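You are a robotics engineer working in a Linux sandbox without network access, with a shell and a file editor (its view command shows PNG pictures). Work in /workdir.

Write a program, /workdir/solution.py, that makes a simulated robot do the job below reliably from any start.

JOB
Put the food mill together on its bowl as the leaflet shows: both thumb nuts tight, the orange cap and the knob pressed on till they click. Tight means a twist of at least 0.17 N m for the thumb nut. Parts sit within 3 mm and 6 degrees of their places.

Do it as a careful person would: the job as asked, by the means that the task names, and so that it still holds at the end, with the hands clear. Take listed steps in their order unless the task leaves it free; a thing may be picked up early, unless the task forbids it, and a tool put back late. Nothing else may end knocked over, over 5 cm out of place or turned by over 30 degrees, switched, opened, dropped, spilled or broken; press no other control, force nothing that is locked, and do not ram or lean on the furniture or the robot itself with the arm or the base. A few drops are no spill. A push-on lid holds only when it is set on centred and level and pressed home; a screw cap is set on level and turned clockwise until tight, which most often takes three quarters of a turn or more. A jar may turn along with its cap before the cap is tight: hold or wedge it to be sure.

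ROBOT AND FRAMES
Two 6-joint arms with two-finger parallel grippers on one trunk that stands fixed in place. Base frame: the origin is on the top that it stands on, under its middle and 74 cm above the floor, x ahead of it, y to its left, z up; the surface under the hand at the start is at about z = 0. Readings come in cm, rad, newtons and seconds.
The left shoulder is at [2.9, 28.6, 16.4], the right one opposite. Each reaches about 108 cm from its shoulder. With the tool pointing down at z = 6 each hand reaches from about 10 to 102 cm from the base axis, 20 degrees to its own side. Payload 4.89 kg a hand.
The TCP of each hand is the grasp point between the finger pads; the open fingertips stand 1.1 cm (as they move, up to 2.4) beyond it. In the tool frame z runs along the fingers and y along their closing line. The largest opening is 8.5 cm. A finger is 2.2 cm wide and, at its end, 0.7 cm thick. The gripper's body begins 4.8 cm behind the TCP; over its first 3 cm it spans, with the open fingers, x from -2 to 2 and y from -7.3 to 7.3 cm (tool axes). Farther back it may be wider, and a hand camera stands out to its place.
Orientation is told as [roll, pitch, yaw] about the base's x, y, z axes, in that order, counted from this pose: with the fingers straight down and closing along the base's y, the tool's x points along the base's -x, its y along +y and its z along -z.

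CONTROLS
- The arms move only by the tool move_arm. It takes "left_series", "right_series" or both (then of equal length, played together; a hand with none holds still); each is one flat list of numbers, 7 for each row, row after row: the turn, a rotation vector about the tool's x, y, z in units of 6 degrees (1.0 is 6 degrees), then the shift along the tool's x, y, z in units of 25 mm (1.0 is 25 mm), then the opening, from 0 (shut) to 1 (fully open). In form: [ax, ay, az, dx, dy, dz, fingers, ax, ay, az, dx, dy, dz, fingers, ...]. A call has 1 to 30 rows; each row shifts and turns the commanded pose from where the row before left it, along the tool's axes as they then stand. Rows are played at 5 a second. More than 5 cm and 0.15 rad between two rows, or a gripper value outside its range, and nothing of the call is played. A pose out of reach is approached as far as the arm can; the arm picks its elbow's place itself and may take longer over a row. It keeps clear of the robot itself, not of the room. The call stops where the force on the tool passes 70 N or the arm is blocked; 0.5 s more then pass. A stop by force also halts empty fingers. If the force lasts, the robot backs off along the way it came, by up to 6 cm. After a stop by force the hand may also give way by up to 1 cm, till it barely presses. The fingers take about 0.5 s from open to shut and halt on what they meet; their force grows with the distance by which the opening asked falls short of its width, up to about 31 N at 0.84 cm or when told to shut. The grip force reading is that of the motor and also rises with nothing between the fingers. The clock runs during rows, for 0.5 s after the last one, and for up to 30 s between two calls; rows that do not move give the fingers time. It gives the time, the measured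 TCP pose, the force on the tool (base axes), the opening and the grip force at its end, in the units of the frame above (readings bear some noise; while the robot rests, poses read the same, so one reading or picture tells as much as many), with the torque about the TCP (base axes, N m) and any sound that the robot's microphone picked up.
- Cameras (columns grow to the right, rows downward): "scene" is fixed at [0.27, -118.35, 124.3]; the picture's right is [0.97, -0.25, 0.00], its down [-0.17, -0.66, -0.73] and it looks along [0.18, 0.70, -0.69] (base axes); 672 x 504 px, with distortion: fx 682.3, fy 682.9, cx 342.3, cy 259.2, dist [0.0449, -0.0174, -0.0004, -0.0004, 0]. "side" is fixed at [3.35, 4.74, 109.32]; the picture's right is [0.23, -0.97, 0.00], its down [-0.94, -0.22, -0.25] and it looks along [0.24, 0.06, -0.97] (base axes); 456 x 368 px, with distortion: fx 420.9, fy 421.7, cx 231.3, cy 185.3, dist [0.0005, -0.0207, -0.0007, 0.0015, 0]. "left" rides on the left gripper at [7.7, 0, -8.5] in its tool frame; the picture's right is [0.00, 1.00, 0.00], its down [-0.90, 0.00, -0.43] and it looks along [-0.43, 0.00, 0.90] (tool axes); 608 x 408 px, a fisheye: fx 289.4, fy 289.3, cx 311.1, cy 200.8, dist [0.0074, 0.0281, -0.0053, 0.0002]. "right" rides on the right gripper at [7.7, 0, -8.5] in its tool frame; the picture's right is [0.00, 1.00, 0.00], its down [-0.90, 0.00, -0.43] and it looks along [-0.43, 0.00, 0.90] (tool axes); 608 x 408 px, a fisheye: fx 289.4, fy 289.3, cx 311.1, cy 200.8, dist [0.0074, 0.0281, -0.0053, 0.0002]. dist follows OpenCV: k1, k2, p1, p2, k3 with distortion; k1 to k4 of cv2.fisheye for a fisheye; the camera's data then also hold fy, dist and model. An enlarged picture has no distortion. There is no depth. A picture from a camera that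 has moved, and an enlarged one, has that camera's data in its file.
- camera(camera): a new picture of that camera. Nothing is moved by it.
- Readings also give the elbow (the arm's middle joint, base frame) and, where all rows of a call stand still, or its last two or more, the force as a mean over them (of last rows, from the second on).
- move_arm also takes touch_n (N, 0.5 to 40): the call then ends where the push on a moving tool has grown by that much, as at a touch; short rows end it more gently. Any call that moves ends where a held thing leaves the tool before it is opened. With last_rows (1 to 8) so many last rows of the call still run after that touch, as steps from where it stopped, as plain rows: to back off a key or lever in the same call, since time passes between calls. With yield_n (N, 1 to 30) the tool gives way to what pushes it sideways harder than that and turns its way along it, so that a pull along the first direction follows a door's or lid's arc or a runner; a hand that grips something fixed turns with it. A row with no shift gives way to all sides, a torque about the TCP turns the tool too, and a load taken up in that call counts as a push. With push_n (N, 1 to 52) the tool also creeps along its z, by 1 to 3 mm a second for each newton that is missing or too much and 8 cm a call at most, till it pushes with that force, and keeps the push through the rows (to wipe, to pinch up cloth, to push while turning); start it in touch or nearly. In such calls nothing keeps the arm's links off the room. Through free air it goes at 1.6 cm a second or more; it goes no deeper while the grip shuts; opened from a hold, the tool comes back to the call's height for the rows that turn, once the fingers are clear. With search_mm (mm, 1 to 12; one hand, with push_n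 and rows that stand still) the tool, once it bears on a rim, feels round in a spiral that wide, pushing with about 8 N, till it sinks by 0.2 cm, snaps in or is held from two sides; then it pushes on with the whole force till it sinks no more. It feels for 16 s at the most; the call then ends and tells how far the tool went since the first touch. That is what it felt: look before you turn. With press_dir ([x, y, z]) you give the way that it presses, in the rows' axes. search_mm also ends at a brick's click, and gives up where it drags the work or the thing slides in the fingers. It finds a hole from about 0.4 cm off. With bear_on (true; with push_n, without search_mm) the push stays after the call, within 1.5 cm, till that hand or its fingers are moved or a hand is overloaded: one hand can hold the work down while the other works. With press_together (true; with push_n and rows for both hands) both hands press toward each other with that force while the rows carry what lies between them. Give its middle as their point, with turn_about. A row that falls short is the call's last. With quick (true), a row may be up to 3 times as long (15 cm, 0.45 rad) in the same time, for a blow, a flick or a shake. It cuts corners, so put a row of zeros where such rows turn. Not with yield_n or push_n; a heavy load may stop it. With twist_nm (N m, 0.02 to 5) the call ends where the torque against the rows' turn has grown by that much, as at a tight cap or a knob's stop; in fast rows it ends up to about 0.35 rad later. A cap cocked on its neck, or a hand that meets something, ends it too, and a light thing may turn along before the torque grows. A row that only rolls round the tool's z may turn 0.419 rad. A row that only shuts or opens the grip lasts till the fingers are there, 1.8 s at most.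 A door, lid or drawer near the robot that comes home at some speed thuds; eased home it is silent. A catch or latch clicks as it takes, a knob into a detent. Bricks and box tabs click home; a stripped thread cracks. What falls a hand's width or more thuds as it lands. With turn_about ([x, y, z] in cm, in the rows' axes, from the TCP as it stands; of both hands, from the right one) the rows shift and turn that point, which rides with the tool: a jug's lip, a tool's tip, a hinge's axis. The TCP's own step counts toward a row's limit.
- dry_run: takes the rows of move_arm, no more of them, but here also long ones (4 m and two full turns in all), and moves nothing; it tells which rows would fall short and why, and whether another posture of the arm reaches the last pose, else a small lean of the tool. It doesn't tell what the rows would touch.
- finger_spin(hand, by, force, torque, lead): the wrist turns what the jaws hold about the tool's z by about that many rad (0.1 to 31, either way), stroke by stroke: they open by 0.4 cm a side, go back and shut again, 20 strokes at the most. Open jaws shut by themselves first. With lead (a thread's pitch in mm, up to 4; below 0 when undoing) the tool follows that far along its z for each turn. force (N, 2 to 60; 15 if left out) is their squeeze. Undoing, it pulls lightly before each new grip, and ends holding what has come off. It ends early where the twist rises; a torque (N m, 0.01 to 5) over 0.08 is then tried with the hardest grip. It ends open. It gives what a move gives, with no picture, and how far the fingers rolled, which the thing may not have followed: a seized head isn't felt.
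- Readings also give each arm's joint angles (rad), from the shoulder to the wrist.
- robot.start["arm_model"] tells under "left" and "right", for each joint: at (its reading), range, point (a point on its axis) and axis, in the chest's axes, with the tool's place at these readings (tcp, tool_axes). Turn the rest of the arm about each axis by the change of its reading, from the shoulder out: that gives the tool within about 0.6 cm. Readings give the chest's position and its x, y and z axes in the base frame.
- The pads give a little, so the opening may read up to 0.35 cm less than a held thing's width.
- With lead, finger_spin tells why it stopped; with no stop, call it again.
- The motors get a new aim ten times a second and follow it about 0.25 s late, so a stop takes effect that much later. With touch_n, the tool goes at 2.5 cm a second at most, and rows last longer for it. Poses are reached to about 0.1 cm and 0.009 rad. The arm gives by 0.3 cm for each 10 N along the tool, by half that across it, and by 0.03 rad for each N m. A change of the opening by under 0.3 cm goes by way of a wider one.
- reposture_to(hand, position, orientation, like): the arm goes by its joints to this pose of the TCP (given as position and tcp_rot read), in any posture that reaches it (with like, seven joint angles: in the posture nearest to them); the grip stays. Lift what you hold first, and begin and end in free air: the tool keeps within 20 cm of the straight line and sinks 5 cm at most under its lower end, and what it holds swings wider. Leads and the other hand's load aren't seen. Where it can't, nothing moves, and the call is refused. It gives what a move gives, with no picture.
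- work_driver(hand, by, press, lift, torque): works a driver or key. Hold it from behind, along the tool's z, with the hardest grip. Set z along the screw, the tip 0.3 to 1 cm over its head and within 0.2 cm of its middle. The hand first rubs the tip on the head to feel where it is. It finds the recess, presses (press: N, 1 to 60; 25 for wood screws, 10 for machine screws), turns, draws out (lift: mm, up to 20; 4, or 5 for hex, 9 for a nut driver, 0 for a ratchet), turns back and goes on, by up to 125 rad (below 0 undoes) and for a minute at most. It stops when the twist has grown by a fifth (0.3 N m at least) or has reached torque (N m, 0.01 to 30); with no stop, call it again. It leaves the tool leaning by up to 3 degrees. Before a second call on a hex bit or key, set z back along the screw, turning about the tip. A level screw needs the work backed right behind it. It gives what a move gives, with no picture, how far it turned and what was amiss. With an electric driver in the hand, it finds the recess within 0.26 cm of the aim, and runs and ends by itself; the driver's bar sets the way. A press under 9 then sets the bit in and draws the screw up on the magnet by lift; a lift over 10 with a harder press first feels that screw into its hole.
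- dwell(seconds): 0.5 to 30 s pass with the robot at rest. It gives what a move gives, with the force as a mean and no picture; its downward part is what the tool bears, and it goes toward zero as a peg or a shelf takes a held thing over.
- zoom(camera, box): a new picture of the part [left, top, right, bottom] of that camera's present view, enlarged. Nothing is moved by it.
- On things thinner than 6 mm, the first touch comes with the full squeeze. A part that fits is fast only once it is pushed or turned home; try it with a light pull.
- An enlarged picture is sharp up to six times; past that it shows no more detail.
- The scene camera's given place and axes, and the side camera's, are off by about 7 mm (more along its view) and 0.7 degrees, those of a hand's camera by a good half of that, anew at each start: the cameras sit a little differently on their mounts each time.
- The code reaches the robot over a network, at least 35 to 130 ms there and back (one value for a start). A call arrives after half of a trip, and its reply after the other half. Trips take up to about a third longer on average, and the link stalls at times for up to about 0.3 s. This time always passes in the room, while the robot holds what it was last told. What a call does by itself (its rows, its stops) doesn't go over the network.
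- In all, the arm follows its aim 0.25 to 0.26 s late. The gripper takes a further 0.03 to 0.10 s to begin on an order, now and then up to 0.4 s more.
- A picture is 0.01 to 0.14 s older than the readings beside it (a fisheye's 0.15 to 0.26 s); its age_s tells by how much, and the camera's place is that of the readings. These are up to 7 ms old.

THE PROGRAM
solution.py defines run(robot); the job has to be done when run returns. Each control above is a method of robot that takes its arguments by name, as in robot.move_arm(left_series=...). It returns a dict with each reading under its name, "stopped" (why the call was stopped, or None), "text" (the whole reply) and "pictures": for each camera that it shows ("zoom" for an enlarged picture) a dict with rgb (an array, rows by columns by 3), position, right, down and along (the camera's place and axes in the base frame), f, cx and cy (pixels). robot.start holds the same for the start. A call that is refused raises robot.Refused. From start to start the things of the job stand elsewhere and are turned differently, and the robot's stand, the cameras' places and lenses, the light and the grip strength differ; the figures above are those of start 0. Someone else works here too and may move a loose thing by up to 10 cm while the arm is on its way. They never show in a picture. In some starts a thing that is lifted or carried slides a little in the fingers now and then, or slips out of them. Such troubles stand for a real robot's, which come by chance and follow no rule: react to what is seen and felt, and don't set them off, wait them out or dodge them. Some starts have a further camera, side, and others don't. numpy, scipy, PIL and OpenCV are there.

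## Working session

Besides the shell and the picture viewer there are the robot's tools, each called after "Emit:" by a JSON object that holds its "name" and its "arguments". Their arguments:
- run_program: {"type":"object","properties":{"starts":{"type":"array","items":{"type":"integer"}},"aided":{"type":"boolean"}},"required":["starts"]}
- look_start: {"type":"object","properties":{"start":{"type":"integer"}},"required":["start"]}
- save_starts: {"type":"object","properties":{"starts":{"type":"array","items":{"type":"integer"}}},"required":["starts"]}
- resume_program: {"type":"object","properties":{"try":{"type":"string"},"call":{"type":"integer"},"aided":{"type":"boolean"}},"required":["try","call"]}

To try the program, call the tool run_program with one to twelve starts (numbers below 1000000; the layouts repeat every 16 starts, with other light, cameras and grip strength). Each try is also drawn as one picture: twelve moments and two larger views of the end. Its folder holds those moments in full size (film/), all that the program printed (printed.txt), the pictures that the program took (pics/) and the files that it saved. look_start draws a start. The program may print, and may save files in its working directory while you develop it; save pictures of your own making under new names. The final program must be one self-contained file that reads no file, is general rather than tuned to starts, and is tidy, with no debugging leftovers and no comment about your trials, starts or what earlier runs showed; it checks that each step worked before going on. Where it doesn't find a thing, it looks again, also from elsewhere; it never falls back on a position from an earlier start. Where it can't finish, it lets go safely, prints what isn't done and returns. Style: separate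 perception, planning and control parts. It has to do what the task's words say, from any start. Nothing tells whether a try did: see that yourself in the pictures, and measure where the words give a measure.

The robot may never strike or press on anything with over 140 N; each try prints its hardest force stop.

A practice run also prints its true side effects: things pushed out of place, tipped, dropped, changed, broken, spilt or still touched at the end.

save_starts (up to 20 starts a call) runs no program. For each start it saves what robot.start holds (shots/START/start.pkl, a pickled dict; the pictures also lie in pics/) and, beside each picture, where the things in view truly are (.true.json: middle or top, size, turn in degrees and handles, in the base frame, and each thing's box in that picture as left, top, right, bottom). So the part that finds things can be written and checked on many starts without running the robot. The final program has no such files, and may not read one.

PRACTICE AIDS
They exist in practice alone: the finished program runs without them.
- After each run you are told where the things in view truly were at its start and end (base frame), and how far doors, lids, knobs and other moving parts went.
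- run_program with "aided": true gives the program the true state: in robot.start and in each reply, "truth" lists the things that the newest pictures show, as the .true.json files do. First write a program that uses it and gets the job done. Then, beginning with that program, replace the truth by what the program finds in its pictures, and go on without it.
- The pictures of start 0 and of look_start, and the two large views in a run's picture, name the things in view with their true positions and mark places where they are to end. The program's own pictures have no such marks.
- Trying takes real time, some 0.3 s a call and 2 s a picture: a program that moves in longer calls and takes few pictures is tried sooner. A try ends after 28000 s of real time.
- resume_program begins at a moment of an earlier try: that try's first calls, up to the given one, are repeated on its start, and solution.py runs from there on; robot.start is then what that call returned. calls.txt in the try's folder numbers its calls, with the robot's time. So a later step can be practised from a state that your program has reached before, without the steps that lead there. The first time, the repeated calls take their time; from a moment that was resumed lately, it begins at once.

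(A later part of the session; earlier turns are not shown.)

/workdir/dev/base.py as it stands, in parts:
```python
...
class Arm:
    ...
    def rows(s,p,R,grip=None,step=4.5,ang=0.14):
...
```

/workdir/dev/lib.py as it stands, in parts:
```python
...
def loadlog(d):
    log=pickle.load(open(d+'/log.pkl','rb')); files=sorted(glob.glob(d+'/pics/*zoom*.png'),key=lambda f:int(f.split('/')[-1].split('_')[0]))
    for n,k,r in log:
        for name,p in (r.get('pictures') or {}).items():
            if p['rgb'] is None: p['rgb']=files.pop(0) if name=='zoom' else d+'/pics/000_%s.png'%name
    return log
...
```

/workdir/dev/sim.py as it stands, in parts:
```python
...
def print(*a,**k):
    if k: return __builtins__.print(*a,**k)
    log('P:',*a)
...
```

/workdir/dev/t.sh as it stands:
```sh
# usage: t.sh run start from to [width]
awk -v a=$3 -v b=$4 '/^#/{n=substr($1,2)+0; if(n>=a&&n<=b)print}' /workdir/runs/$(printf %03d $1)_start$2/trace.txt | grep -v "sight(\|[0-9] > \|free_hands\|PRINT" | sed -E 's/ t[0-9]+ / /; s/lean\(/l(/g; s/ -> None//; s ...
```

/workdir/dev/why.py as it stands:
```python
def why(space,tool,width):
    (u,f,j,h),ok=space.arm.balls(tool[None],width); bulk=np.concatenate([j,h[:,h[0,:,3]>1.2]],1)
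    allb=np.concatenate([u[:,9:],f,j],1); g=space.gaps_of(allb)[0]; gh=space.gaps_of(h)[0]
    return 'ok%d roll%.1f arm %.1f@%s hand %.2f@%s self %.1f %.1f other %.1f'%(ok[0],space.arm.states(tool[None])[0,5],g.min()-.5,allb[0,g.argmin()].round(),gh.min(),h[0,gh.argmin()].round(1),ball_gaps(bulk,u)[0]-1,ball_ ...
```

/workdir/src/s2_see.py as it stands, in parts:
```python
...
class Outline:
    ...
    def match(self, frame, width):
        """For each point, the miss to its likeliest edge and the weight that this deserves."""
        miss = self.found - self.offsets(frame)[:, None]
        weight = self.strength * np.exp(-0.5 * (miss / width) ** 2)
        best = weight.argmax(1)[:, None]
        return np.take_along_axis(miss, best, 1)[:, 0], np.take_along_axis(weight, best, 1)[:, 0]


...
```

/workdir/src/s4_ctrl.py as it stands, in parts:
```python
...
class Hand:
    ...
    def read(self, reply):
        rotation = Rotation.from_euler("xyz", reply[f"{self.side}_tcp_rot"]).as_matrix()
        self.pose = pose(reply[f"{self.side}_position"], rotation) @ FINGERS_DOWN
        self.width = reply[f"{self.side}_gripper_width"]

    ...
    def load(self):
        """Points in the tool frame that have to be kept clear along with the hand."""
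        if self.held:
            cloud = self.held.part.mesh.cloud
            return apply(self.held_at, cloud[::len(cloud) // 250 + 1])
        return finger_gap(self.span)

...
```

```bash
cd /workdir; cat > dev/q.py <<'EOF'
exec(open('/workdir/dev/ctx.py').read())
for st in (49,51,52,55,56,57,58):
    log=loadlog('/workdir/runs/030_start%d'%st); seen=0
    for i,(n,k,r) in enumerate(log):
        ks=[x for x in r if 'out of reach' in x]
        if ks and seen<3:
            seen+=1
            side='left' if 'left_series' in k else 'right'
            prev=next(r2 for n2,k2,r2 in log[i-1::-1] if 'time' in r2)
            print(st,i,side,len(k[side+'_series'])//7,[(x,r[x]) for x in ks],r['stopped'],'\n   from',prev[side+'_position'],prev[side+'_joint angles'],'\n   to  ',r[side+'_position'],r[side+'_joint angles'], 'other',r[('left' if side=='right' else 'right')+'_position'])
print(log[0][2]['arm_model']['left']['range'])
EOF
python3 dev/q.py
```

```text
49 491 right 1 [('right hand out of reach, approached as far as the arm can', "row 1 (row 1: the arm would meet the robot's body; short by 1.2 cm and 0.0 rad)")] None 
   from [19.89, -31.93, 4.09] [0.117, -0.564, 0.0, 2.772, 2.049, 1.78, -0.916] 
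   to   [19.88, -31.93, 4.09] [0.117, -0.565, 0.0, 2.772, 2.049, 1.78, -0.916] other [27.19, 37.11, 29.91]
49 530 right 3 [('right hand out of reach, approached as far as the arm can', "row 3 (row 3: the arm would meet the robot's body; short by 0.5 cm and 0.0 rad)")] None 
   from [20.4, -31.15, 7.94] [0.155, -0.625, 0.0, 2.669, 1.876, 1.775, -0.869] 
   to   [19.67, -31.86, 4.24] [0.117, -0.583, 0.0, 2.772, 2.032, 1.775, -0.92] other [26.95, 36.96, 29.96]
49 569 right 3 [('right hand out of reach, approached as far as the arm can', "row 3 (row 3: the arm would meet the robot's body; short by 0.4 cm and 0.0 rad)")] None 
   from [20.13, -31.05, 8.13] [0.159, -0.641, 0.0, 2.669, 1.861, 1.772, -0.869] 
   to   [19.97, -31.99, 4.12] [0.112, -0.562, 0.0, 2.768, 2.047, 1.78, -0.916] other [26.92, 36.84, 30.13]
51 688 left 12 [('left hand out of reach, approached as far as the arm can', "row 8 (row 8: the arm would meet the robot's body; short by 0.3 cm and 0.0 rad)")] None 
   from [17.8, 22.09, 5.98] [0.419, -0.602, 0.0, 2.745, 2.145, 1.571, -1.676] 
   to   [17.99, 21.99, 4.62] [0.421, -0.541, 0.0, 2.772, 2.231, 1.571, -1.676] other [27.21, -37.09, 29.87]
51 690 left 12 [('left hand out of reach, approached as far as the arm can', "row 8 (row 8: the arm would meet the robot's body; short by 0.3 cm and 0.0 rad)")] None 
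   from [17.99, 21.97, 5.92] [0.421, -0.59, 0.0, 2.744, 2.155, 1.571, -1.674] 
   to   [18.02, 21.94, 4.68] [0.421, -0.539, 0.0, 2.77, 2.231, 1.571, -1.674] other [27.21, -37.09, 29.87]
51 692 left 12 [('left hand out of reach, approached as far as the arm can', "row 12 (row 12: the arm would meet the robot's body; short by 0.3 cm and 0.0 rad)")] None 
   from [18.02, 21.92, 5.77] [0.422, -0.581, 0.0, 2.747, 2.168, 1.571, 0.415] 
   to   [17.95, 21.95, 4.61] [0.421, -0.541, 0.0, 2.772, 2.232, 1.571, 0.415] other [27.21, -37.09, 29.87]
52 384 right 12 [('right hand out of reach, approached as far as the arm can', "row 11 (row 11: the arm would meet the robot's body; short by 0.3 cm and 0.0 rad)")] None 
   from [19.97, -21.96, 5.53] [0.377, -0.515, 0.0, 2.735, 2.222, 1.567, -0.675] 
   to   [20.0, -21.97, 3.51] [0.377, -0.433, 0.0, 2.773, 2.344, 1.567, -0.675] other [27.07, 36.9, 29.91]
52 387 right 12 [('right hand out of reach, approached as far as the arm can', "row 12 (row 12: the arm would meet the robot's body; short by 0.3 cm and 0.0 rad)")] None 
   from [20.02, -22.05, 5.52] [0.377, -0.513, 0.0, 2.733, 2.222, 1.571, -1.187] 
   to   [20.1, -21.99, 3.36] [0.377, -0.421, 0.0, 2.773, 2.354, 1.571, -1.185] other [27.07, 36.9, 29.91]
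52 390 right 12 [('right hand out of reach, approached as far as the arm can', "row 9 (row 9: the arm would meet the robot's body; short by 0.3 cm and 0.0 rad)")] None 
   from [20.02, -22.03, 5.45] [0.377, -0.51, 0.0, 2.733, 2.224, 1.571, 1.417] 
   to   [20.08, -21.99, 3.27] [0.379, -0.414, 0.0, 2.773, 2.358, 1.571, 1.417] other [27.07, 36.9, 29.91]
55 265 left 16 [('left hand out of reach, approached as far as the arm can', "row 15 (row 15: the arm would meet the robot's body; short by 0.3 cm and 0.017 rad)")] None 
   from [27.18, 36.94, 29.74] [-0.428, -0.817, 0.0, 2.169, 1.347, 1.571, -0.429] 
   to   [26.04, 19.98, 14.91] [-0.476, -0.888, 0.0, 2.644, 1.365, 0.883, -2.128] other [26.94, -36.71, 30.0]
55 267 left 3 [('left hand out of reach, approached as far as the arm can', "row 1 (row 1: the arm would meet the robot's body; short by 1.3 cm and 0.0 rad)")] None 
   from [26.04, 19.98, 14.91] [-0.476, -0.888, 0.0, 2.644, 1.365, 0.883, -2.128] 
   to   [26.03, 20.33, 15.23] [-0.497, -0.895, 0.0, 2.632, 1.332, 0.892, -2.15] other [26.94, -36.71, 30.0]
55 269 left 3 [('left hand out of reach, approached as far as the arm can', "row 1 (row 1: the arm would meet the robot's body; short by 1.7 cm and 0.0 rad)")] None 
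   from [26.03, 20.31, 15.23] [-0.496, -0.895, 0.0, 2.632, 1.333, 0.89, -2.15] 
   to   [26.03, 20.31, 15.23] [-0.496, -0.895, 0.0, 2.632, 1.333, 0.89, -2.15] other [26.94, -36.71, 30.0]
56 67 left 3 [('left hand out of reach, approached as far as the arm can', "row 3 (row 3: the arm would meet the robot's body; short by 0.9 cm and 0.0 rad)")] None 
   from [30.69, 40.94, 13.51] [-0.463, -0.836, 0.0, 2.67, 2.066, 1.628, -1.319] 
   to   [31.53, 41.51, 8.85] [-0.473, -0.689, 0.0, 2.77, 2.314, 1.627, -1.328] other [27.01, -36.98, 30.06]
57 137 left 1 [('left hand out of reach, approached as far as the arm can', "row 1 (row 1: the arm would meet the robot's body; short by 0.5 cm and 0.0 rad)")] None 
   from [23.07, 25.15, 4.52] [0.19, -0.496, 0.0, 2.761, 2.265, 1.574, -0.592] 
   to   [23.07, 25.15, 4.0] [0.19, -0.475, 0.0, 2.772, 2.299, 1.574, -0.602] other [27.04, -36.92, 30.07]
58 410 right 1 [('right hand out of reach, approached as far as the arm can', "row 1 (row 1: the arm would meet the robot's body; short by 1.3 cm and 0.0 rad)")] None 
   from [17.94, -25.75, 4.72] [0.412, -0.579, 0.0, 2.772, 2.145, 1.707, 2.206] 
   to   [17.93, -25.75, 4.72] [0.412, -0.581, 0.0, 2.772, 2.143, 1.707, 2.206] other [27.27, 37.18, 29.87]
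58 449 right 1 [('right hand out of reach, approached as far as the arm can', "row 1 (row 1: the arm would meet the robot's body; short by 0.6 cm and 0.0 rad)")] None 
   from [17.94, -25.72, 4.36] [0.351, -0.564, 0.0, 2.763, 2.112, 1.662, -0.731] 
   to   [17.93, -25.73, 4.06] [0.353, -0.553, 0.0, 2.77, 2.129, 1.663, -0.738] other [26.95, 36.93, 29.8]
58 488 right 1 [('right hand out of reach, approached as far as the arm can', "row 1 (row 1: the arm would meet the robot's body; short by 1.2 cm and 0.0 rad)")] None 
   from [18.05, -25.8, 4.64] [0.386, -0.574, 0.0, 2.766, 2.131, 1.693, -0.958] 
   to   [18.05, -25.8, 4.62] [0.386, -0.574, 0.0, 2.768, 2.131, 1.693, -0.96] other [27.0, 36.87, 29.96]
[[-2.96706, 2.96706], [-1.65806, 1.95477], [0.0, 0.0], [0.03491, 2.86234], [-1.15192, 4.76475], [-2.96706, 2.96706], [-3.05433, 3.05433]]
```

```bash
cd /workdir; bash dev/t.sh 30 51 455 565 220; echo; bash dev/t.sh 30 56 380 600 200
```

```text
#459 inspect(right,orange cap) -> . hopper [27.60 8.17 5.20] l(0.0 0.0) yaw 157.4 err[0.03 0.06 -0.04] dyaw0.4 tilt0.0 sc0.70 | orange cap [27.64 8.33 14.34] l(-1.3 -0.0) yaw 67.6 err[0.02 0.03 -0.06] dyaw0.0 tilt0.0 sc0
#459 check(right,orange cap) d[-0.034 -0.024 0.050] r[0.73 -3.12 -91.17]
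#459 put_on(orange cap) 
#465 locate(right,knob) -> . knob [22.75 -14.62 0.01] l(0.0 0.0) yaw -0.0 err[0.05 -0.02 -0.04] dyaw0.0 tilt0.0 sc0.90
#473 pick w2.41 held [22.64 -14.56 3.00] l(0.0 0.0) yaw -0.1 err[0.04 -0.06 -0.05] dyaw-0.0 tilt0.0
#476 watch_load(right) w2.41 held [23.09 10.28 16.78] l(0.0 0.2) yaw 7.9 err[-0.01 -0.01 0.03] dyaw0.0 tilt0.0
#478 glance(right,.) -> True hopper [27.61 8.18 5.20] l(0.0 0.0) yaw 157.5 err[0.03 0.08 -0.04] dyaw0.5 tilt0.0 sc0.70
#479 line_up [23.31 10.02 13.89] l(0.0 0.0) yaw 7.5 w2.41 held [23.09 10.28 16.77] l(0.0 0.2) yaw 7.9 err[-0.01 -0.01 0.02] dyaw0.0 tilt0.0
#483 fd(2.40) -> True z17.05 F[-0.3  1.   1.2] [23.25 9.65 13.97] l(0.0 0.2) yaw 7.9 snap
#483 insert w2.41 held [23.25 9.65 13.97] l(0.0 0.2) yaw 7.9 err[0.05 -0.04 0.02] dyaw0.0 tilt0.0
#491 HEARD snap
#491 fd(1.20) -> True z19.60 F[-1.   0.3  0.6]  snap snap
#492 press_on(right,knob) 
#500 inspect(right,knob) -> . knob [23.31 9.63 13.89] l(-5.0 1.2) yaw 8.0 err[0.06 -0.03 -0.06] dyaw-0.0 tilt4.0 sc0.71 | hopper [27.67 8.12 5.20] l(0.0 0.0) yaw 157.6 err[-0.01 0.02 -0.04] dyaw-0.4 tilt0.0 sc0.69
#500 ! check(right,knob) the knob does not sit in its place
#500 ! put_on(knob) the knob does not sit in its place
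#526 take_stock(.) room 74.0 72.0 -46.0
#534 inspect(left,knob) -> . knob [23.32 9.64 13.88] l(-5.1 1.1) yaw 7.5 err[0.07 -0.03 -0.07] dyaw0.0 tilt4.0 sc0.69 | hopper [27.68 8.12 5.20] l(0.0 0.0) yaw 157.1 err[0.03 0.00 -0.04] dyaw-0.9 tilt0.0 sc0.67
#534 locate(left,knob) -> . knob [23.32 9.64 13.88] l(-5.1 1.1) yaw 7.5 err[0.07 -0.03 -0.07] dyaw0.0 tilt4.0 sc0.69
#542 pick w2.40 held [23.32 9.57 17.03] l(-4.8 1.3) yaw 7.5 err[0.08 0.01 -0.02] dyaw-0.0 tilt4.0
#545 watch_load(left) w2.40 held [23.37 10.00 16.66] l(0.1 0.4) yaw 22.1 err[0.07 0.01 -0.09] dyaw-0.0 tilt1.0
#547 glance(left,.) -> False hopper [27.68 8.12 5.20] l(0.0 0.0) yaw 157.1 err[0.73 -1.70 -2.14] dyaw-14.9 tilt2.0 sc0.67
#553 ! inspect(left,hopper) the mill is not where it was
#553 ! locate(left,hopper) the mill is not where it was
#553 ! line_up(left,[23.46 9.95 13.89] l(0.0 0.0) yaw 22.1) the mill is not where it was
#553 ! put_on(knob) the mill is not where it was
#554 HEARD pop
#556 HEARD pop
#556 fd(3.30) -> True z5.53 F[-1.6 -0.1  0.1] [19.87 -6.09 2.68] l(-0.5 -0.2) yaw -119.7 snap snap pop pop
#558 set_down(left) 

#385 inspect(left,bridge bar) -> . bridge bar [28.40 14.69 12.25] l(0.1 -0.3) yaw 163.6 err[0.00 -0.01 0.05] dyaw0.6 tilt0.0 sc0.85 | hopper [28.38 14.62 5.38] l(2.3 -0.3) yaw -16.4 err[-0.03 -0.02 0.
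#385 check(left,bridge bar) d[-0.272 0.024 -0.139] r[-3.26 -1.04 179.95]
#385 put_on(bridge bar) 
#391 locate(left,thumb nut) -> . thumb nut [15.78 -13.11 -0.02] l(0.0 0.0) yaw 12.0 err[-0.02 -0.01 -0.02] dyaw5.0 tilt0.0 sc0.59
#399 pick w2.34 held [15.79 -13.07 2.81] l(-0.4 -0.1) yaw 14.0 err[-0.01 0.03 -0.09] dyaw7.0 tilt1.0
#403 glance(right,.) -> True hopper [28.11 14.12 5.38] l(2.3 -0.2) yaw -15.7 err[-0.26 -0.53 0.16] dyaw0.3 tilt0.0 sc0.64
#406 hold_handle() w2.23 F[-0.5 -0.1  0.1] hopper [28.11 14.12 5.38] l(2.3 -0.2) yaw -15.2 err[-0.23 -0.53 0.16] dyaw-0.2 tilt0.0 sc0.64
#409 watch_load(left) w2.33 held [35.99 12.30 14.86] l(-0.1 -0.1) yaw 133.8 err[-0.01 0.00 -0.14] dyaw-0.2 tilt1.0
#411 glance(left,.) -> True hopper [28.22 14.59 5.38] l(2.3 -0.2) yaw -15.2 err[-0.12 -0.17 0.16] dyaw-0.2 tilt0.0 sc0.64
#411 line_up [35.97 12.54 12.66] l(0.0 0.0) yaw 133.6 w2.33 held [35.99 12.29 14.87] l(-0.1 -0.1) yaw 133.8 err[-0.01 -0.01 -0.13] dyaw-0.2 tilt1.0
#415 fd(1.70) -> True z15.88 F[0.1 0.2 0.6] [36.03 12.51 13.28] l(-0.1 -0.2) yaw 133.8 
#416 press(3,.) z15.84 F[-0.3  1.   2.4] 
#417 thread_takes(left) -> True 
#417 insert w2.33 held [35.94 12.51 13.26] l(-0.2 0.0) yaw 18.8 err[-0.06 0.01 -0.14] dyaw-0.2 tilt0.0
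#418 spin(31,0.20) -> False z15.54 19.373
#419 spin(31,0.20) -> True z15.22 16.214
#420 spin(1.00,0.30) -> True z15.21 0.035
#432 inspect(left,thumb nut) -> . hopper [28.39 14.62 5.38] l(2.3 -0.2) yaw -15.4 err[0.04 -0.04 0.16] dyaw-0.4 tilt0.0 sc0.68 | thumb nut [35.87 12.57 12.73] l(1.4 0.1) yaw -5.2 err[-0.01 -0.03 -0.07
#432 check(left,thumb nut) d[-0.243 -0.035 0.057] r[-0.14 -0.96 10.20]
#432 put_on(thumb nut) 
#439 locate(right,thumb nut) -> . thumb nut [45.29 -17.06 0.02] l(0.0 0.0) yaw 3.2 err[-0.01 -0.06 0.02] dyaw7.2 tilt0.0 sc0.72
#445 ! pick the fingers met something on the way to the thumb nut
#445 ! put_on(thumb nut) the fingers met something on the way to the thumb nut
#472 take_stock(.) room 68.5 77.5 -46.0
#479 locate(right,thumb nut) -> . thumb nut [45.32 -17.04 -0.03] l(0.0 0.0) yaw 2.5 err[0.02 -0.04 -0.03] dyaw6.5 tilt0.0 sc0.71
#487 pick w2.38 held [45.27 -17.16 2.90] l(-0.3 -0.1) yaw 3.0 err[-0.03 0.04 -0.00] dyaw8.0 tilt0.0
#489 fd(3.30) -> True z2.96 F[0.2 0.6 0.1] [16.14 -11.89 -0.02] l(-0.1 0.2) yaw -0.1 
#491 set_down(right,.) 
#498 locate(left,thumb nut) -> . thumb nut [16.12 -11.90 -0.03] l(0.0 0.0) yaw -11.4 err[0.02 -0.00 -0.03] dyaw7.6 tilt0.0 sc0.80
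#506 pick w2.36 held [16.03 -11.89 3.05] l(-0.3 -0.2) yaw -11.5 err[-0.07 0.00 -0.25] dyaw5.5 tilt1.0
#511 glance(right,.) -> True hopper [28.20 14.20 5.38] l(2.3 -0.2) yaw -15.0 err[-0.13 -0.46 0.16] dyaw-0.0 tilt0.0 sc0.68
#514 hold_handle() w2.25 F[-0.8 -0.3  0. ] hopper [28.20 14.20 5.38] l(2.3 -0.2) yaw -15.2 err[-0.24 -0.45 0.16] dyaw-0.2 tilt0.0 sc0.68
#517 watch_load(left) w2.36 held [20.94 16.19 15.69] l(2.3 1.1) yaw 1.9 err[0.07 0.01 -0.11] dyaw6.9 tilt1.0
#519 glance(left,.) -> True hopper [28.27 14.66 5.38] l(2.3 -0.2) yaw -15.2 err[-0.17 0.01 0.16] dyaw-0.2 tilt0.0 sc0.68
#519 line_up [21.17 16.64 13.29] l(0.0 0.0) yaw 0.1 w2.36 held [20.94 16.19 15.69] l(2.3 1.1) yaw 1.9 err[0.07 0.01 -0.11] dyaw6.9 tilt1.0
#524 fd(1.70) -> True z15.81 F[-0.6  0.   0. ] [21.20 16.64 13.31] l(0.3 -0.3) yaw 0.5 
#525 press(3,.) z15.76 F[0.4 0.7 0.5] 
#526 thread_takes(left) -> True 
#526 insert w2.36 held [21.10 16.60 13.26] l(-2.2 -3.2) yaw -114.6 err[-0.03 -0.04 -0.14] dyaw5.4 tilt0.0
#527 spin(31,0.20) -> False z15.62 17.104
#528 spin(31,0.20) -> False z15.46 18.85
#529 spin(31,0.20) -> True z15.46 0.035
#530 spin(1.00,0.30) -> True z15.48 0.035
#542 inspect(left,thumb nut) -> . thumb nut [21.21 16.64 12.77] l(-2.1 -0.4) yaw -21.3 err[-0.01 0.04 -0.03] dyaw8.7 tilt0.0 sc0.77 | hopper [28.57 14.64 5.38] l(2.3 -0.2) yaw -15.3 err[0.13 -0.01 0.1
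#542 ! check(left,thumb nut) the thumb nut does not sit in its place
#542 ! put_on(thumb nut) the thumb nut does not sit in its place
#567 take_stock(.) room 68.5 77.5 -46.0
#575 inspect(left,thumb nut) -> . thumb nut [21.17 16.62 12.78] l(-0.5 0.7) yaw -22.5 err[-0.04 0.03 -0.02] dyaw7.5 tilt0.0 sc0.75 | hopper [28.48 14.64 5.38] l(2.3 -0.2) yaw -14.9 err[0.06 -0.01 0.16
#575 locate(left,thumb nut) -> . thumb nut [21.17 16.62 12.78] l(-0.5 0.7) yaw -22.5 err[-0.04 0.03 -0.02] dyaw7.5 tilt0.0 sc0.75
#583 pick w2.40 held [21.03 16.57 15.59] l(0.5 0.1) yaw -22.5 err[0.03 -0.02 -0.01] dyaw3.5 tilt10.0
#587 glance(right,.) -> False hopper [28.48 14.64 5.38] l(2.3 -0.2) yaw -14.9 err[0.16 -1.21 -1.44] dyaw-3.9 tilt10.0 sc0.63
#587 ! hold_handle() the mill is not where it was
#587 ! put_on(thumb nut) the mill is not where it was
#589 STOPPED move_arm stopped in row 18 (left hand): the force on the tool passed its limit at 75 N (the readings are from after the stop); the commanded pose is now the measured one
#589 ! set_down(left) the thumb nut slipped out of the fingers
```

```bash
cd /workdir; cat > dev/moves.py <<'EOF'
"""When did things move that were not in a hand?"""
exec(open('/workdir/dev/ctx.py').read())
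run=int(sys.argv[1])
for d in sorted(glob.glob('/workdir/runs/%03d_start*'%run)):
    log=loadlog(d); last={}; tr=[l for l in open(d+'/trace.txt') if l.startswith('#')]
    for i,(n,k,r) in enumerate(log):
        for t in r.get('truth') or []:
            if t['name'] in sys.argv[2].split(','):
                c=np.array([*t['centre'][:2],t['yaw']/10])
                if t['name'] in last and np.abs(c-last[t['name']][1]).max()>float(sys.argv[3]):
                    j=last[t['name']][0]
                    ev=[l.split(None,2)[2].split('->')[0].strip()[:28] for l in tr if j<=int(l.split()[0][1:])<=i and ' > ' not in l]
                    print(d[-7:],t['name'],j,i,(c-last[t['name']][1]).round(1),ev[:6])
                last[t['name']]=i,c
EOF
python3 dev/moves.py 30 "crank tray,hopper tray,puree bowl" 0.25; python3 - <<'EOF'
import pickle,numpy as np
log=pickle.load(open('/workdir/runs/030_start51/log.pkl','rb'))
for i in range(477,493):
    n,k,r=log[i]
    if 'time' in r: print(i,n,len(k.get('right_series',[]))//7,np.round(np.reshape(k.get('right_series',[0]*7),(-1,7))[:,3:6].sum(0)*2.5,2),r['right_position'],r['right_tcp_rot'],r['right_wrist_force'],r['stopped'] and r['stopped'][:30], r['right_joint angles'])
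EOF
```

```text
start49 crank tray 416 417 [-0.4  0.8 -0.2] []
start49 crank tray 417 418 [-0.5  0.5 -0.3] ['! pick(right,orange cap,[-0.', '! put_on(orange cap) the ora', 'PRINT orange cap: the orange']
start50 crank tray 169 170 [ 0.2 -0.3 -0.1] []
start51 puree bowl 553 554 [ 0.7  1.5 -0.7] ['! inspect(left,hopper) the m', '! locate(left,hopper) the mi', '! line_up(left,[23.46 9.95 1', '! put_on(knob) the mill is n', 'PRINT knob: the mill is not ', 'HEARD pop']
start51 crank tray 553 554 [-0.1  0.4 -0.1] ['! inspect(left,hopper) the m', '! locate(left,hopper) the mi', '! line_up(left,[23.46 9.95 1', '! put_on(knob) the mill is n', 'PRINT knob: the mill is not ', 'HEARD pop']
start51 puree bowl 554 555 [0.4 0.4 0.2] ['HEARD pop']
start51 crank tray 554 555 [ 1.5 -0.9 -0.3] ['HEARD pop']
start56 puree bowl 216 217 [-0.2  0.8  0.5] ['pick(right,paddle,[0.06 0.22']
start56 puree bowl 582 583 [-0.3  0.3  0. ] ['pick(left,thumb nut,[-0.00 0']
start56 crank tray 588 589 [ 1.4  1.  -0.3] ['STOPPED move_arm stopped in ', '! set_down(left) the thumb n', '! free_hands() the thumb nut', 'PRINT thumb nut: the thumb n']
start57 crank tray 557 558 [-0.3  0.  -0.1] []
start58 crank tray 317 318 [-1.  -1.9 -1.1] []
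start58 crank tray 325 326 [-3.2  1.2  0.2] ['hold_handle()']
477 dwell 0 [0. 0. 0.] [23.02, 10.24, 19.85] [-0.002, 0.002, 0.661] [0.3, 1.0, -0.3] None [1.011, 0.162, 0.0, 1.782, 1.941, 1.573, 0.349]
480 move_arm 2 [-0.02 -0.35  0.33] [23.17, 9.89, 19.54] [-0.002, 0.002, 0.661] [-0.1, -0.3, 0.1] None [1.005, 0.159, 0.0, 1.794, 1.95, 1.573, 0.344]
481 move_arm 2 [-0.06  0.01  0.33] [23.31, 9.94, 19.13] [-0.002, 0.002, 0.661] [-0.8, -0.4, 1.1] None [1.004, 0.164, 0.0, 1.799, 1.96, 1.573, 0.342]
482 move_arm 2 [0.01 0.02 0.26] [23.2, 9.99, 18.89] [-0.002, 0.002, 0.661] [-0.5, -0.2, -0.2] None [1.005, 0.166, 0.0, 1.803, 1.967, 1.573, 0.344]
483 move_arm 9 [-0.   0.   2.4] [23.18, 9.61, 17.05] [-0.002, 0.002, 0.661] [-0.3, 1.0, 1.2] stopped in row 9 (right hand): [1.002, 0.176, 0.0, 1.841, 2.016, 1.573, 0.34]
484 move_arm 3 [0. 0. 0.] [23.26, 9.58, 17.04] [-0.002, 0.002, 0.661] [0.4, -1.0, 1.0] None [1.0, 0.176, 0.0, 1.841, 2.016, 1.573, 0.339]
485 move_arm 3 [ 0.   0.  -5.2] [23.25, 9.59, 22.37] [-0.002, 0.002, 0.661] [0.8, 0.5, 0.1] None [1.0, 0.129, 0.0, 1.752, 1.878, 1.573, 0.339]
486 move_arm 3 [0. 0. 0.] [23.25, 9.59, 22.36] [-0.002, 0.002, 0.661] [-0.3, 0.5, 0.1] None [1.0, 0.129, 0.0, 1.751, 1.878, 1.573, 0.339]
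487 move_arm 5 [-0.05  0.05  1.2 ] [23.29, 9.86, 20.97] [-0.002, 0.0, 1.044] [-0.1, 0.0, -0.6] None [1.002, 0.145, 0.0, 1.772, 1.916, 1.573, -0.042]
488 move_arm 2 [ 0.19 -0.06  0.27] [23.22, 9.77, 20.8] [-0.002, 0.0, 1.042] [-0.1, -0.2, 0.4] None [1.002, 0.143, 0.0, 1.778, 1.922, 1.573, -0.04]
489 move_arm 2 [ 0.04 -0.04  0.32] [23.22, 9.73, 20.52] [-0.002, 0.0, 1.042] [-0.5, 0.1, -0.1] None [1.002, 0.145, 0.0, 1.785, 1.93, 1.573, -0.04]
490 move_arm 2 [ 0.01 -0.02  0.36] [23.31, 9.69, 20.21] [-0.002, 0.0, 1.042] [0.1, 0.1, 0.1] None [1.0, 0.147, 0.0, 1.791, 1.937, 1.573, -0.042]
491 move_arm 12 [0.  0.  1.2] [23.23, 9.65, 19.6] [0.0, 0.0, 1.042] [-1.0, 0.3, 0.6] stopped in row 7 (right hand): [1.0, 0.152, 0.0, 1.801, 1.953, 1.571, -0.042]
492 move_arm 5 [ 0.   0.  -2.5] [23.31, 9.59, 22.09] [-0.002, 0.0, 1.042] [0.5, 0.0, -0.5] None [1.0, 0.129, 0.0, 1.759, 1.888, 1.573, -0.042]
```

```bash
cd /workdir; cat > dev/calls.py <<'EOF'
import pickle,sys,numpy as np
run,st,a,b=map(int,sys.argv[1:5])
log=pickle.load(open('/workdir/runs/%03d_start%d/log.pkl'%(run,st),'rb'))
for i in range(a,b+1):
    n,k,r=log[i]
    if 'time' not in r or n=='dwell': continue
    s=k.get('hand') or ('left' if 'left_series' in k else 'right'); rows=np.reshape(k.get(s+'_series',[0]*7),(-1,7))
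    print(i,n[:4],s[0],len(rows),np.round(rows[:,3:6].sum(0)*2.5,2),'o%.1f'%(rows[-1,6]*8.54),r[s+'_position'],np.round(r[s+'_tcp_rot'],2),'F',r[s+'_wrist_force'],'w',r[s+'_gripper_width'],(r['stopped'] or '')[:18],r.get('heard') or '')
EOF
bash dev/t.sh 30 49 405 419 200; python3 dev/calls.py 30 49 411 419; echo; bash dev/t.sh 30 58 300 327 200;  python3 dev/calls.py 30 58 312 327; echo;  bash dev/t.sh 30 56 200 218 200; python3 dev/calls.py 30 56 210 218
```

```text
#410 locate(right,orange cap) -> . orange cap [47.33 -9.35 -0.12] l(0.0 0.0) yaw -0.0 err[0.03 0.05 -0.12] dyaw0.0 tilt0.0 sc0.89
#418 ! pick the orange cap slipped out of the fingers
#418 ! put_on(orange cap) the orange cap slipped out of the fingers
411 move r 11 [0.19 1.59 2.54] o3.4 [45.81, -9.36, 6.94] [ 0.   -0.26 -0.  ] F [0.1, -0.1, 0.7] w 3.46  
412 move r 3 [0. 0. 0.] o3.5 [45.81, -9.36, 6.94] [ 0.   -0.26 -0.  ] F [-0.6, 0.4, 0.1] w 3.46  
415 move r 2 [ 0.08 -0.03  2.73] o3.5 [46.5, -9.44, 4.3] [ 0.   -0.26 -0.  ] F [0.5, 0.4, -0.7] w 3.46  
416 move r 1 [0.06 0.05 1.  ] o3.5 [46.61, -9.3, 3.44] [ 0.   -0.26  0.  ] F [-0.5, -0.6, 0.5] w 3.46  
417 move r 3 [0. 0. 0.] o0.0 [46.6, -9.3, 3.47] [ 0.   -0.26  0.01] F [0.8, 0.9, 0.8] w 2.01  
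418 move r 4 [-0.78  0.01 -2.9 ] o0.0 [46.57, -9.32, 6.43] [ 0.   -0.26  0.  ] F [-0.6, -0.3, -0.5] w 0.01  
419 move r 14 [ 18.16 -25.38 -25.99] o0.0 [27.19, -36.57, 29.94] [ 0. -0.  0.] F [-0.6, 0.5, 0.8] w 0.01  

#305 inspect(right,thumb nut) -> . hopper [23.53 8.45 5.20] l(0.0 0.0) yaw 159.7 err[0.04 -0.01 -0.04] dyaw-0.3 tilt0.0 sc0.72 | thumb nut [16.28 11.14 12.74] l(0.5 0.7) yaw 150.8 err[-0.01 0.05 -0.06
#305 check(right,thumb nut) d[0.032 -0.006 -0.063] r[0.80 -0.18 -8.84]
#305 put_on(thumb nut) 
#311 locate(right,thumb nut) -> . thumb nut [25.81 -14.80 -0.04] l(0.0 0.0) yaw -10.7 err[0.01 -0.00 -0.04] dyaw8.3 tilt0.0 sc0.76
#319 pick w2.70 held [25.77 -14.85 2.56] l(0.8 0.1) yaw -11.0 err[0.18 0.05 -0.04] dyaw5.0 tilt0.0
#322 glance(left,.) -> True hopper [23.53 8.52 5.20] l(0.0 0.0) yaw 159.7 err[0.03 0.06 -0.04] dyaw-0.3 tilt0.0 sc0.72
#325 hold_handle() w2.21 F[1.1 0.5 0.2] hopper [23.53 8.52 5.20] l(0.0 0.0) yaw 159.9 err[0.02 0.07 -0.04] dyaw-0.1 tilt0.0 sc0.72
312 move r 10 [-1.16  0.32  3.34] o3.6 [25.78, -14.77, 6.42] [-0.   -0.    1.39] F [0.2, 0.3, 0.7] w 3.57  
313 move r 3 [0. 0. 0.] o4.1 [25.78, -14.78, 6.41] [-0.   -0.    1.39] F [-1.1, -0.6, 0.0] w 4.03  
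316 move r 2 [ 0.01 -0.01  2.75] o4.1 [25.67, -14.92, 3.64] [-0.   -0.    1.39] F [-1.0, 0.5, -1.2] w 4.03  
317 move r 1 [-0.15 -0.1   0.98] o4.1 [25.84, -14.69, 2.66] [-0.    0.01  1.39] F [0.5, 0.0, 0.2] w 4.03  
318 move r 3 [0. 0. 0.] o0.0 [25.79, -14.67, 2.77] [0.   0.   1.38] F [-0.6, -0.6, 4.5] w 2.64  
319 move r 3 [ 0.01  0.01 -3.  ] o0.0 [25.83, -14.73, 5.37] [0.01 0.   1.38] F [-1.2, -0.3, -3.3] w 2.7  
320 move l 19 [-6.09 -2.43 18.1 ] o5.0 [29.03, 23.13, 14.68] [ 0.   -0.78 -1.92] F [-0.9, 0.4, 0.1] w 5.04  
323 move l 3 [-0.07 -0.08  4.1 ] o5.0 [27.94, 20.44, 11.79] [ 0.   -0.78 -1.92] F [0.0, -0.4, 0.4] w 5.04  
324 move l 1 [-0.05  0.    0.99] o5.0 [27.54, 19.76, 11.08] [ 0.   -0.79 -1.92] F [-0.3, -0.5, 0.5] w 5.04  
325 move l 3 [0. 0. 0.] o0.0 [27.57, 19.78, 11.11] [ 0.   -0.79 -1.92] F [1.1, 0.5, 0.2] w 2.21  
326 move r 16 [-20.96   2.7  -12.43] o0.0 [30.77, 5.92, 17.74] [-0.01  0.    0.96] F [0.7, -0.7, 0.2] w 2.32  

#201 inspect(left,sieve disc) -> . sieve disc [28.85 13.75 5.58] l(-0.9 -0.3) yaw -50.1 err[-0.07 -0.05 -0.07] dyaw0.0 tilt0.0 sc0.78 | hopper [28.75 13.78 5.20] l(0.0 0.0) yaw -20.2 err[-0.05 -0.07 -
#201 check(left,sieve disc) d[0.101 0.008 -0.019] r[0.73 -0.56 -29.85]
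#201 put_on(sieve disc) 
#208 locate(right,paddle) -> . paddle [40.53 -7.47 0.45] l(0.0 0.0) yaw 176.8 err[-0.02 -0.04 0.02] dyaw-0.2 tilt2.0 sc0.79
#216 pick w1.07 held [40.53 -7.48 3.54] l(-0.1 -0.1) yaw 177.0 err[0.07 -0.05 2.42] dyaw1.0 tilt5.0
210 move r 25 [0.25 1.89 3.86] o2.7 [39.85, -9.59, 14.31] [-0.    0.26 -1.9 ] F [-0.2, 0.5, -0.5] w 2.68  
213 move r 4 [-0.03 -0.01  6.84] o2.7 [40.37, -7.95, 7.6] [ 0.    0.26 -1.89] F [-0.1, 0.1, 0.6] w 2.68  
214 move r 1 [ 0.03 -0.01  0.9 ] o2.7 [40.5, -7.74, 6.85] [ 0.    0.26 -1.88] F [0.0, 0.2, 0.3] w 2.68  
215 move r 3 [0. 0. 0.] o0.0 [40.51, -7.73, 6.78] [ 0.    0.26 -1.88] F [0.0, 0.1, -0.1] w 0.96  
216 move r 4 [ 0.78  0.01 -2.9 ] o0.0 [40.44, -7.72, 9.85] [ 0.    0.26 -1.88] F [-0.4, -0.4, 0.1] w 1.07  
217 move r 30 [ 16.27   9.52 -10.54] o0.0 [28.97, 13.98, 21.58] [0.   0.26 0.95] F [0.5, 0.6, -0.5] w 0.95  
218 move r 2 [-0.39  0.    1.45] o0.0 [28.98, 13.9, 20.1] [0.   0.26 0.96] F [-0.5, -0.7, -1.0] w 0.95  
```

```bash
cd /workdir; bash dev/t.sh 30 56 217 240 230; echo; bash dev/t.sh 30 57 165 420 130 | grep -v "locate\|inspect\|check\|glance"
```

```text
#220 watch_load(right) w0.95 held [29.79 15.03 12.79] l(-11.1 -15.5) yaw -22.9 err[-0.27 -0.29 1.21] dyaw2.1 tilt17.0
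#222 glance(right,.) -> False hopper [28.75 13.78 5.20] l(0.0 0.0) yaw -20.2 err[0.05 -0.77 -0.04] dyaw-4.2 tilt0.0 sc0.66
#228 inspect(right,hopper) -> . hopper [28.17 14.64 5.38] l(2.3 -0.3) yaw -16.4 err[-0.13 -0.00 0.16] dyaw-0.4 tilt0.0 sc0.54
#228 locate(right,hopper) -> . hopper [28.17 14.64 5.38] l(2.3 -0.3) yaw -16.4 err[-0.13 -0.00 0.16] dyaw-0.4 tilt0.0 sc0.54
#231 watch_load(right) w0.95 held [28.17 14.26 12.71] l(-0.2 3.0) yaw -17.5 err[-0.04 -0.05 0.16] dyaw0.5 tilt3.0
#232 ! line_up(right,[28.84 13.75 5.88] l(0.0 -0.0) yaw -20.2) it has slid too far in the fingers
#232 ! put_on(paddle) it has slid too far in the fingers
#238 fd(3.30) -> True z8.70 F[0.8 0.5 1.4] [12.08 -24.01 0.20] l(-0.0 -0.1) yaw -0.3 
#240 set_down(right) 

#178 pick w1.23 held [23.11 25.13 3.49] l(0.0 0.0) yaw 0.1 err[0.01 0.03 0.04] dyaw-0.0 tilt0.0
#181 watch_load(left) w1.16 held [26.09 10.11 14.02] l(0.2 -0.1) yaw 51.2 err[-0.01 0.01 -0.03] dyaw0.0 tilt0.0
#183 line_up [26.21 10.11 5.60] l(0.0 0.0) yaw 51.4 w1.16 held [26.09 10.11 14.02] l(0.2 -0.1) yaw 51.2 err[-0.01 0.01 -0.03] dyaw
#187 fd(7.90) -> True z8.96 F[ 0.8 -0.3  0.4] [26.22 9.98 5.60] l(0.0 -0.1) yaw 51.2 
#187 insert w1.16 held [26.22 9.98 5.60] l(0.0 -0.1) yaw 51.2 err[0.02 -0.02 -0.05] dyaw-0.0 tilt0.0
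#197 put_on(sieve disc) 
#212 pick w0.97 held [13.41 -16.45 3.11] l(-1.8 3.9) yaw 165.9 err[-0.02 -0.02 0.03] dyaw-0.1 tilt5.0
#215 watch_load(right) w0.97 held [26.36 9.95 13.64] l(0.1 -0.1) yaw 21.4 err[-0.00 0.02 0.02] dyaw0.4 tilt0.0
#218 line_up [26.26 10.00 5.88] l(0.0 0.0) yaw 21.6 w0.97 held [26.36 9.95 13.64] l(0.1 -0.1) yaw 21.4 err[-0.00 0.02 0.02] dyaw0.
#222 fd(7.40) -> True z12.27 F[-0.4 -0.3  0.6] [26.16 9.95 5.92] l(0.1 -0.1) yaw 21.4 
#222 insert w0.97 held [26.16 9.95 5.92] l(0.1 -0.1) yaw 21.4 err[-0.00 0.02 -0.00] dyaw0.4 tilt0.0
#232 put_on(paddle) 
#246 pick w1.77 held [27.29 -2.19 3.07] l(0.3 -0.2) yaw 0.0 err[-0.00 0.01 0.02] dyaw-0.0 tilt0.0
#249 watch_load(right) w1.77 held [26.34 9.80 16.64] l(-0.2 -0.2) yaw 6.6 err[-0.06 -0.01 -0.01] dyaw-0.0 tilt1.0
#252 line_up [26.19 9.88 8.58] l(0.0 0.0) yaw 8.0 w1.77 held [26.34 9.80 16.64] l(-0.2 -0.2) yaw 6.6 err[-0.06 -0.01 -0.01] dyaw-0
#257 fd(7.60) -> True z12.23 F[ 0.6 -0.4  0.9] [26.21 9.99 8.61] l(0.1 0.2) yaw 8.1 
#257 insert w1.77 held [26.21 9.99 8.61] l(0.1 0.2) yaw 8.1 err[-0.08 -0.00 -0.04] dyaw0.0 tilt0.0
#267 put_on(sleeve) 
#282 pick w2.41 held [25.02 -17.99 4.19] l(-0.2 0.0) yaw 89.9 err[0.01 0.01 -0.01] dyaw-0.1 tilt0.0
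#291 hold_handle() w2.19 F[-0.2 -0.7  0.7] hopper [26.19 10.08 5.20] l(0.0 0.0) yaw 21.3 err[0.05 -0.04 -0.04] dyaw0.3 tilt0.0 sc0
#294 watch_load(left) w2.41 held [26.14 10.03 16.72] l(-0.1 -0.1) yaw -158.5 err[0.04 0.03 0.02] dyaw-0.5 tilt0.0
#297 line_up [26.14 10.17 12.20] l(0.0 0.0) yaw -158.5 w2.41 held [26.14 10.03 16.72] l(-0.1 -0.1) yaw -158.5 err[0.04 0.03 0.02] 
#301 fd(1.90) -> False z15.68 F[-0.4  0.1 -0.8] [26.15 10.14 13.74] l(-0.1 -0.1) yaw -158.5 
#305 fd(2.04) -> True z14.13 F[-0.5 -0.3  0.5] [26.19 10.18 12.19] l(-0.1 -0.1) yaw -158.5 
#305 insert w2.41 held [26.19 10.18 12.19] l(-0.1 -0.1) yaw -158.5 err[-0.01 -0.02 -0.01] dyaw-0.5 tilt0.0
#318 put_on(bridge bar) 
#332 pick w2.37 held [16.31 -1.88 2.79] l(0.2 -0.2) yaw 5.6 err[0.01 0.02 -0.11] dyaw6.6 tilt1.0
#338 hold_handle() w2.22 F[-0.3  0.1 -0.6] hopper [26.19 10.07 5.20] l(0.0 0.0) yaw 21.3 err[0.05 -0.05 -0.04] dyaw0.3 tilt0.0 sc0
#341 watch_load(left) w2.37 held [33.46 12.84 14.77] l(-0.0 0.2) yaw 50.9 err[-0.04 0.05 -0.13] dyaw6.9 tilt2.0
#343 line_up [33.31 12.93 12.80] l(0.0 0.0) yaw 51.1 w2.37 held [33.46 12.84 14.77] l(-0.0 0.2) yaw 50.9 err[-0.04 0.05 -0.13] dya
#347 fd(1.70) -> True z16.02 F[-0.3 -0.8  0.1] [33.29 12.95 13.28] l(-0.1 0.2) yaw 50.9 
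#348 press(3,.) z15.99 F[ 1.3 -2.2  2.4] 
#349 thread_takes(left) -> True 
#349 insert w2.37 held [33.34 12.98 13.25] l(0.1 0.1) yaw -63.8 err[0.04 -0.02 -0.15] dyaw6.2 tilt0.0
#350 spin(31,0.20) -> False z15.62 19.548
#351 spin(31,0.20) -> True z15.30 16.197
#352 spin(1.00,0.30) -> True z15.28 0.017
#364 put_on(thumb nut) 
#379 pick w2.37 held [33.70 -18.20 3.37] l(-0.0 -0.3) yaw 1.5 err[0.00 -0.00 -0.03] dyaw7.5 tilt1.0
#381 fd(3.30) -> True z2.63 F[ 0.5  0.6 -0.4] [14.07 -13.88 -0.03] l(0.1 0.2) yaw 59.5 
#383 set_down(right,.) 
#398 pick w2.37 held [14.05 -13.83 2.92] l(-0.1 -0.2) yaw 58.4 err[0.05 -0.03 -0.08] dyaw7.4 tilt1.0
#407 hold_handle() w2.19 F[1.3 0.6 0.7] hopper [26.08 10.08 5.20] l(0.0 0.0) yaw 21.9 err[-0.03 -0.13 -0.04] dyaw-0.1 tilt0.0 sc0.
#410 watch_load(left) w2.37 held [19.01 7.22 15.06] l(0.0 0.0) yaw 156.7 err[0.01 0.02 -0.14] dyaw7.7 tilt1.0
#412 line_up [18.92 7.27 12.80] l(0.0 0.0) yaw 156.5 w2.37 held [19.01 7.22 15.06] l(0.0 0.0) yaw 156.7 err[0.01 0.02 -0.14] dyaw7
#416 fd(1.70) -> True z16.00 F[ 0.1  0.4 -0.1] [18.92 7.27 13.30] l(-0.2 0.0) yaw 156.7 
#417 press(3,.) z15.96 F[-0.3  0.1  3.5] 
#418 thread_takes(left) -> True 
#418 insert w2.37 held [18.92 7.26 13.27] l(-0.1 0.1) yaw 41.9 err[0.01 -0.04 -0.13] dyaw7.9 tilt0.0
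#419 spin(31,0.20) -> False z15.49 19.373
#420 spin(31,0.20) -> True z15.31 16.197
```

```bash
cd /workdir; cat > dev/stats.py <<'EOF'
"""Errors of the estimates, by step and part, from the traces of aided runs."""
import re,glob,sys,numpy as np,collections
D=collections.defaultdict(list)
for run in sys.argv[1:]:
  for d in sorted(glob.glob('/workdir/runs/%03d_start*'%int(run))):
    part=None; fd=0
    for l in open(d+'/trace.txt'):
        m=re.search(r'> put_on\((.*?)\)',l)
        if m: part=m.group(1)
        m=re.match(r'#(\d+) t\d+ (\w+)\(',l)
        if not m: continue
        step=m.group(2)
        if step=='feel_down' : fd+=1
        if step=='line_up': fd=0
        if step=='insert': D['n_insert',part].append((fd,d[-2:]))
        if step in('locate','pick','watch_load','glance','insert','hold_handle'):
            e=re.findall(r'err\[(\S+) (\S+) (\S+)\] dyaw (\S+)',l)
            if e: D[step,part].append(([float(x) for x in e[0]],d[-2:]+'#'+m.group(1)))
        if step=='check':
            e=re.findall(r'd\[(\S+) (\S+) (\S+)\] r\[(\S+) (\S+) ',l)
            if e: D['check',part].append(([float(x) for x in e[0]],d[-2:]+'#'+m.group(1)))
for (step,part),v in sorted(D.items()):
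    if step=='n_insert': print(step,part,[n for n,_ in v]); continue
    a=np.array([x for x,_ in v]); xy=np.hypot(a[:,0],a[:,1])
    if step=='check': print('%-11s %-10s n%d xy med %.2f max %.2f(%s) z %.2f..%.2f lean max %.1f'%(step,part,len(a),np.median(xy),xy.max(),v[xy.argmax()][1],a[:,2].min(),a[:,2].max(),np.hypot(a[:,3],a[:,4]).max()))
    elif step in ('locate','watch_load','glance'): print('%-11s %-10s n%d xy med %.2f max %.2f(%s) z %.2f..%.2f'%(step,part,len(a),np.median(xy),xy.max(),v[xy.argmax()][1],a[:,2].min(),a[:,2].max()))
EOF
python3 dev/stats.py 30
```

```text
check       bridge bar n12 xy med 0.05 max 0.27(56#385) z -0.14..0.03 lean max 3.4
check       crank      n10 xy med 0.08 max 0.16(48#470) z -0.09..0.02 lean max 3.6
check       hopper     n12 xy med 0.00 max 0.00(48#88) z 0.00..0.00 lean max 0.0
check       knob       n18 xy med 0.08 max 0.24(49#632) z -0.14..0.17 lean max 4.2
check       orange cap n10 xy med 0.04 max 0.12(48#539) z -0.02..0.16 lean max 4.8
check       paddle     n12 xy med 0.10 max 0.18(54#155) z -0.09..0.04 lean max 3.5
check       sieve disc n12 xy med 0.08 max 0.12(50#122) z -0.02..0.13 lean max 3.2
check       sleeve     n12 xy med 0.10 max 0.24(56#335) z -0.04..0.04 lean max 5.9
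check       thumb nut  n21 xy med 0.03 max 0.25(56#432) z -0.09..0.06 lean max 3.1
glance      bridge bar n24 xy med 0.05 max 0.61(56#355) z -0.04..0.16
glance      crank      n20 xy med 0.05 max 0.13(58#553) z -0.04..-0.04
glance      hopper     n12 xy med 0.06 max 0.41(57#76) z 0.00..0.00
glance      knob       n12 xy med 0.07 max 17.20(51#680) z -2.14..5.16
glance      orange cap n10 xy med 0.06 max 0.12(49#464) z -0.04..-0.04
glance      paddle     n13 xy med 0.04 max 0.77(56#222) z -0.04..0.16
glance      sieve disc n12 xy med 0.04 max 0.10(51#113) z -0.04..-0.04
glance      sleeve     n12 xy med 0.05 max 0.18(56#320) z -0.04..0.16
glance      thumb nut  n45 xy med 0.06 max 1.22(56#587) z -1.44..0.16
locate      bridge bar n12 xy med 0.03 max 0.06(50#199) z -0.09..0.00
locate      crank      n17 xy med 0.05 max 0.16(57#459) z -0.09..0.07
locate      hopper     n13 xy med 0.09 max 0.14(51#64) z -0.10..0.00
locate      knob       n18 xy med 0.05 max 0.11(51#649) z -0.11..0.06
locate      orange cap n13 xy med 0.04 max 0.08(48#511) z -0.12..-0.00
locate      paddle     n15 xy med 0.04 max 0.13(56#228) z -0.05..0.16
locate      sieve disc n14 xy med 0.05 max 0.10(52#94) z -0.09..-0.01
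locate      sleeve     n12 xy med 0.04 max 0.09(50#163) z -0.09..-0.01
locate      thumb nut  n33 xy med 0.03 max 0.09(59#246) z -0.07..0.02
n_insert bridge bar [2, 2, 2, 2, 2, 2, 4, 2, 2, 2, 2, 2]
n_insert crank [1, 2, 1, 1, 1, 1, 2, 2, 2, 1]
n_insert hopper [1, 1, 1, 2, 1, 1, 1, 1, 1, 10, 1, 1]
n_insert knob [1, 1, 1, 1, 1, 1, 1, 1, 2, 1]
n_insert orange cap [1, 1, 1, 1, 1, 1, 1, 1, 1, 1]
n_insert paddle [1, 1, 1, 1, 1, 1, 1, 1, 1, 1, 1, 1]
n_insert sieve disc [1, 1, 1, 1, 1, 1, 1, 1, 1, 1, 1, 1]
n_insert sleeve [1, 2, 1, 1, 1, 1, 1, 3, 1, 1, 1, 1]
n_insert thumb nut [1, 1, 1, 1, 1, 1, 1, 1, 1, 1, 1, 1, 1, 1, 1, 1, 1, 1, 1, 2, 1, 1]
watch_load  bridge bar n12 xy med 0.03 max 0.06(48#293) z -0.14..0.13
watch_load  crank      n10 xy med 0.09 max 0.16(54#412) z -0.15..0.13
watch_load  hopper     n12 xy med 0.10 max 0.21(55#74) z -0.06..0.13
watch_load  knob       n12 xy med 0.04 max 0.08(54#496) z -0.09..0.03
watch_load  orange cap n10 xy med 0.05 max 0.13(58#619) z -0.23..0.05
watch_load  paddle     n14 xy med 0.05 max 0.40(56#220) z -0.06..1.21
watch_load  sieve disc n12 xy med 0.05 max 0.07(50#106) z -0.06..0.07
watch_load  sleeve     n12 xy med 0.04 max 0.10(51#180) z -0.07..0.23
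watch_load  thumb nut  n22 xy med 0.05 max 0.22(58#328) z -0.23..0.01
```

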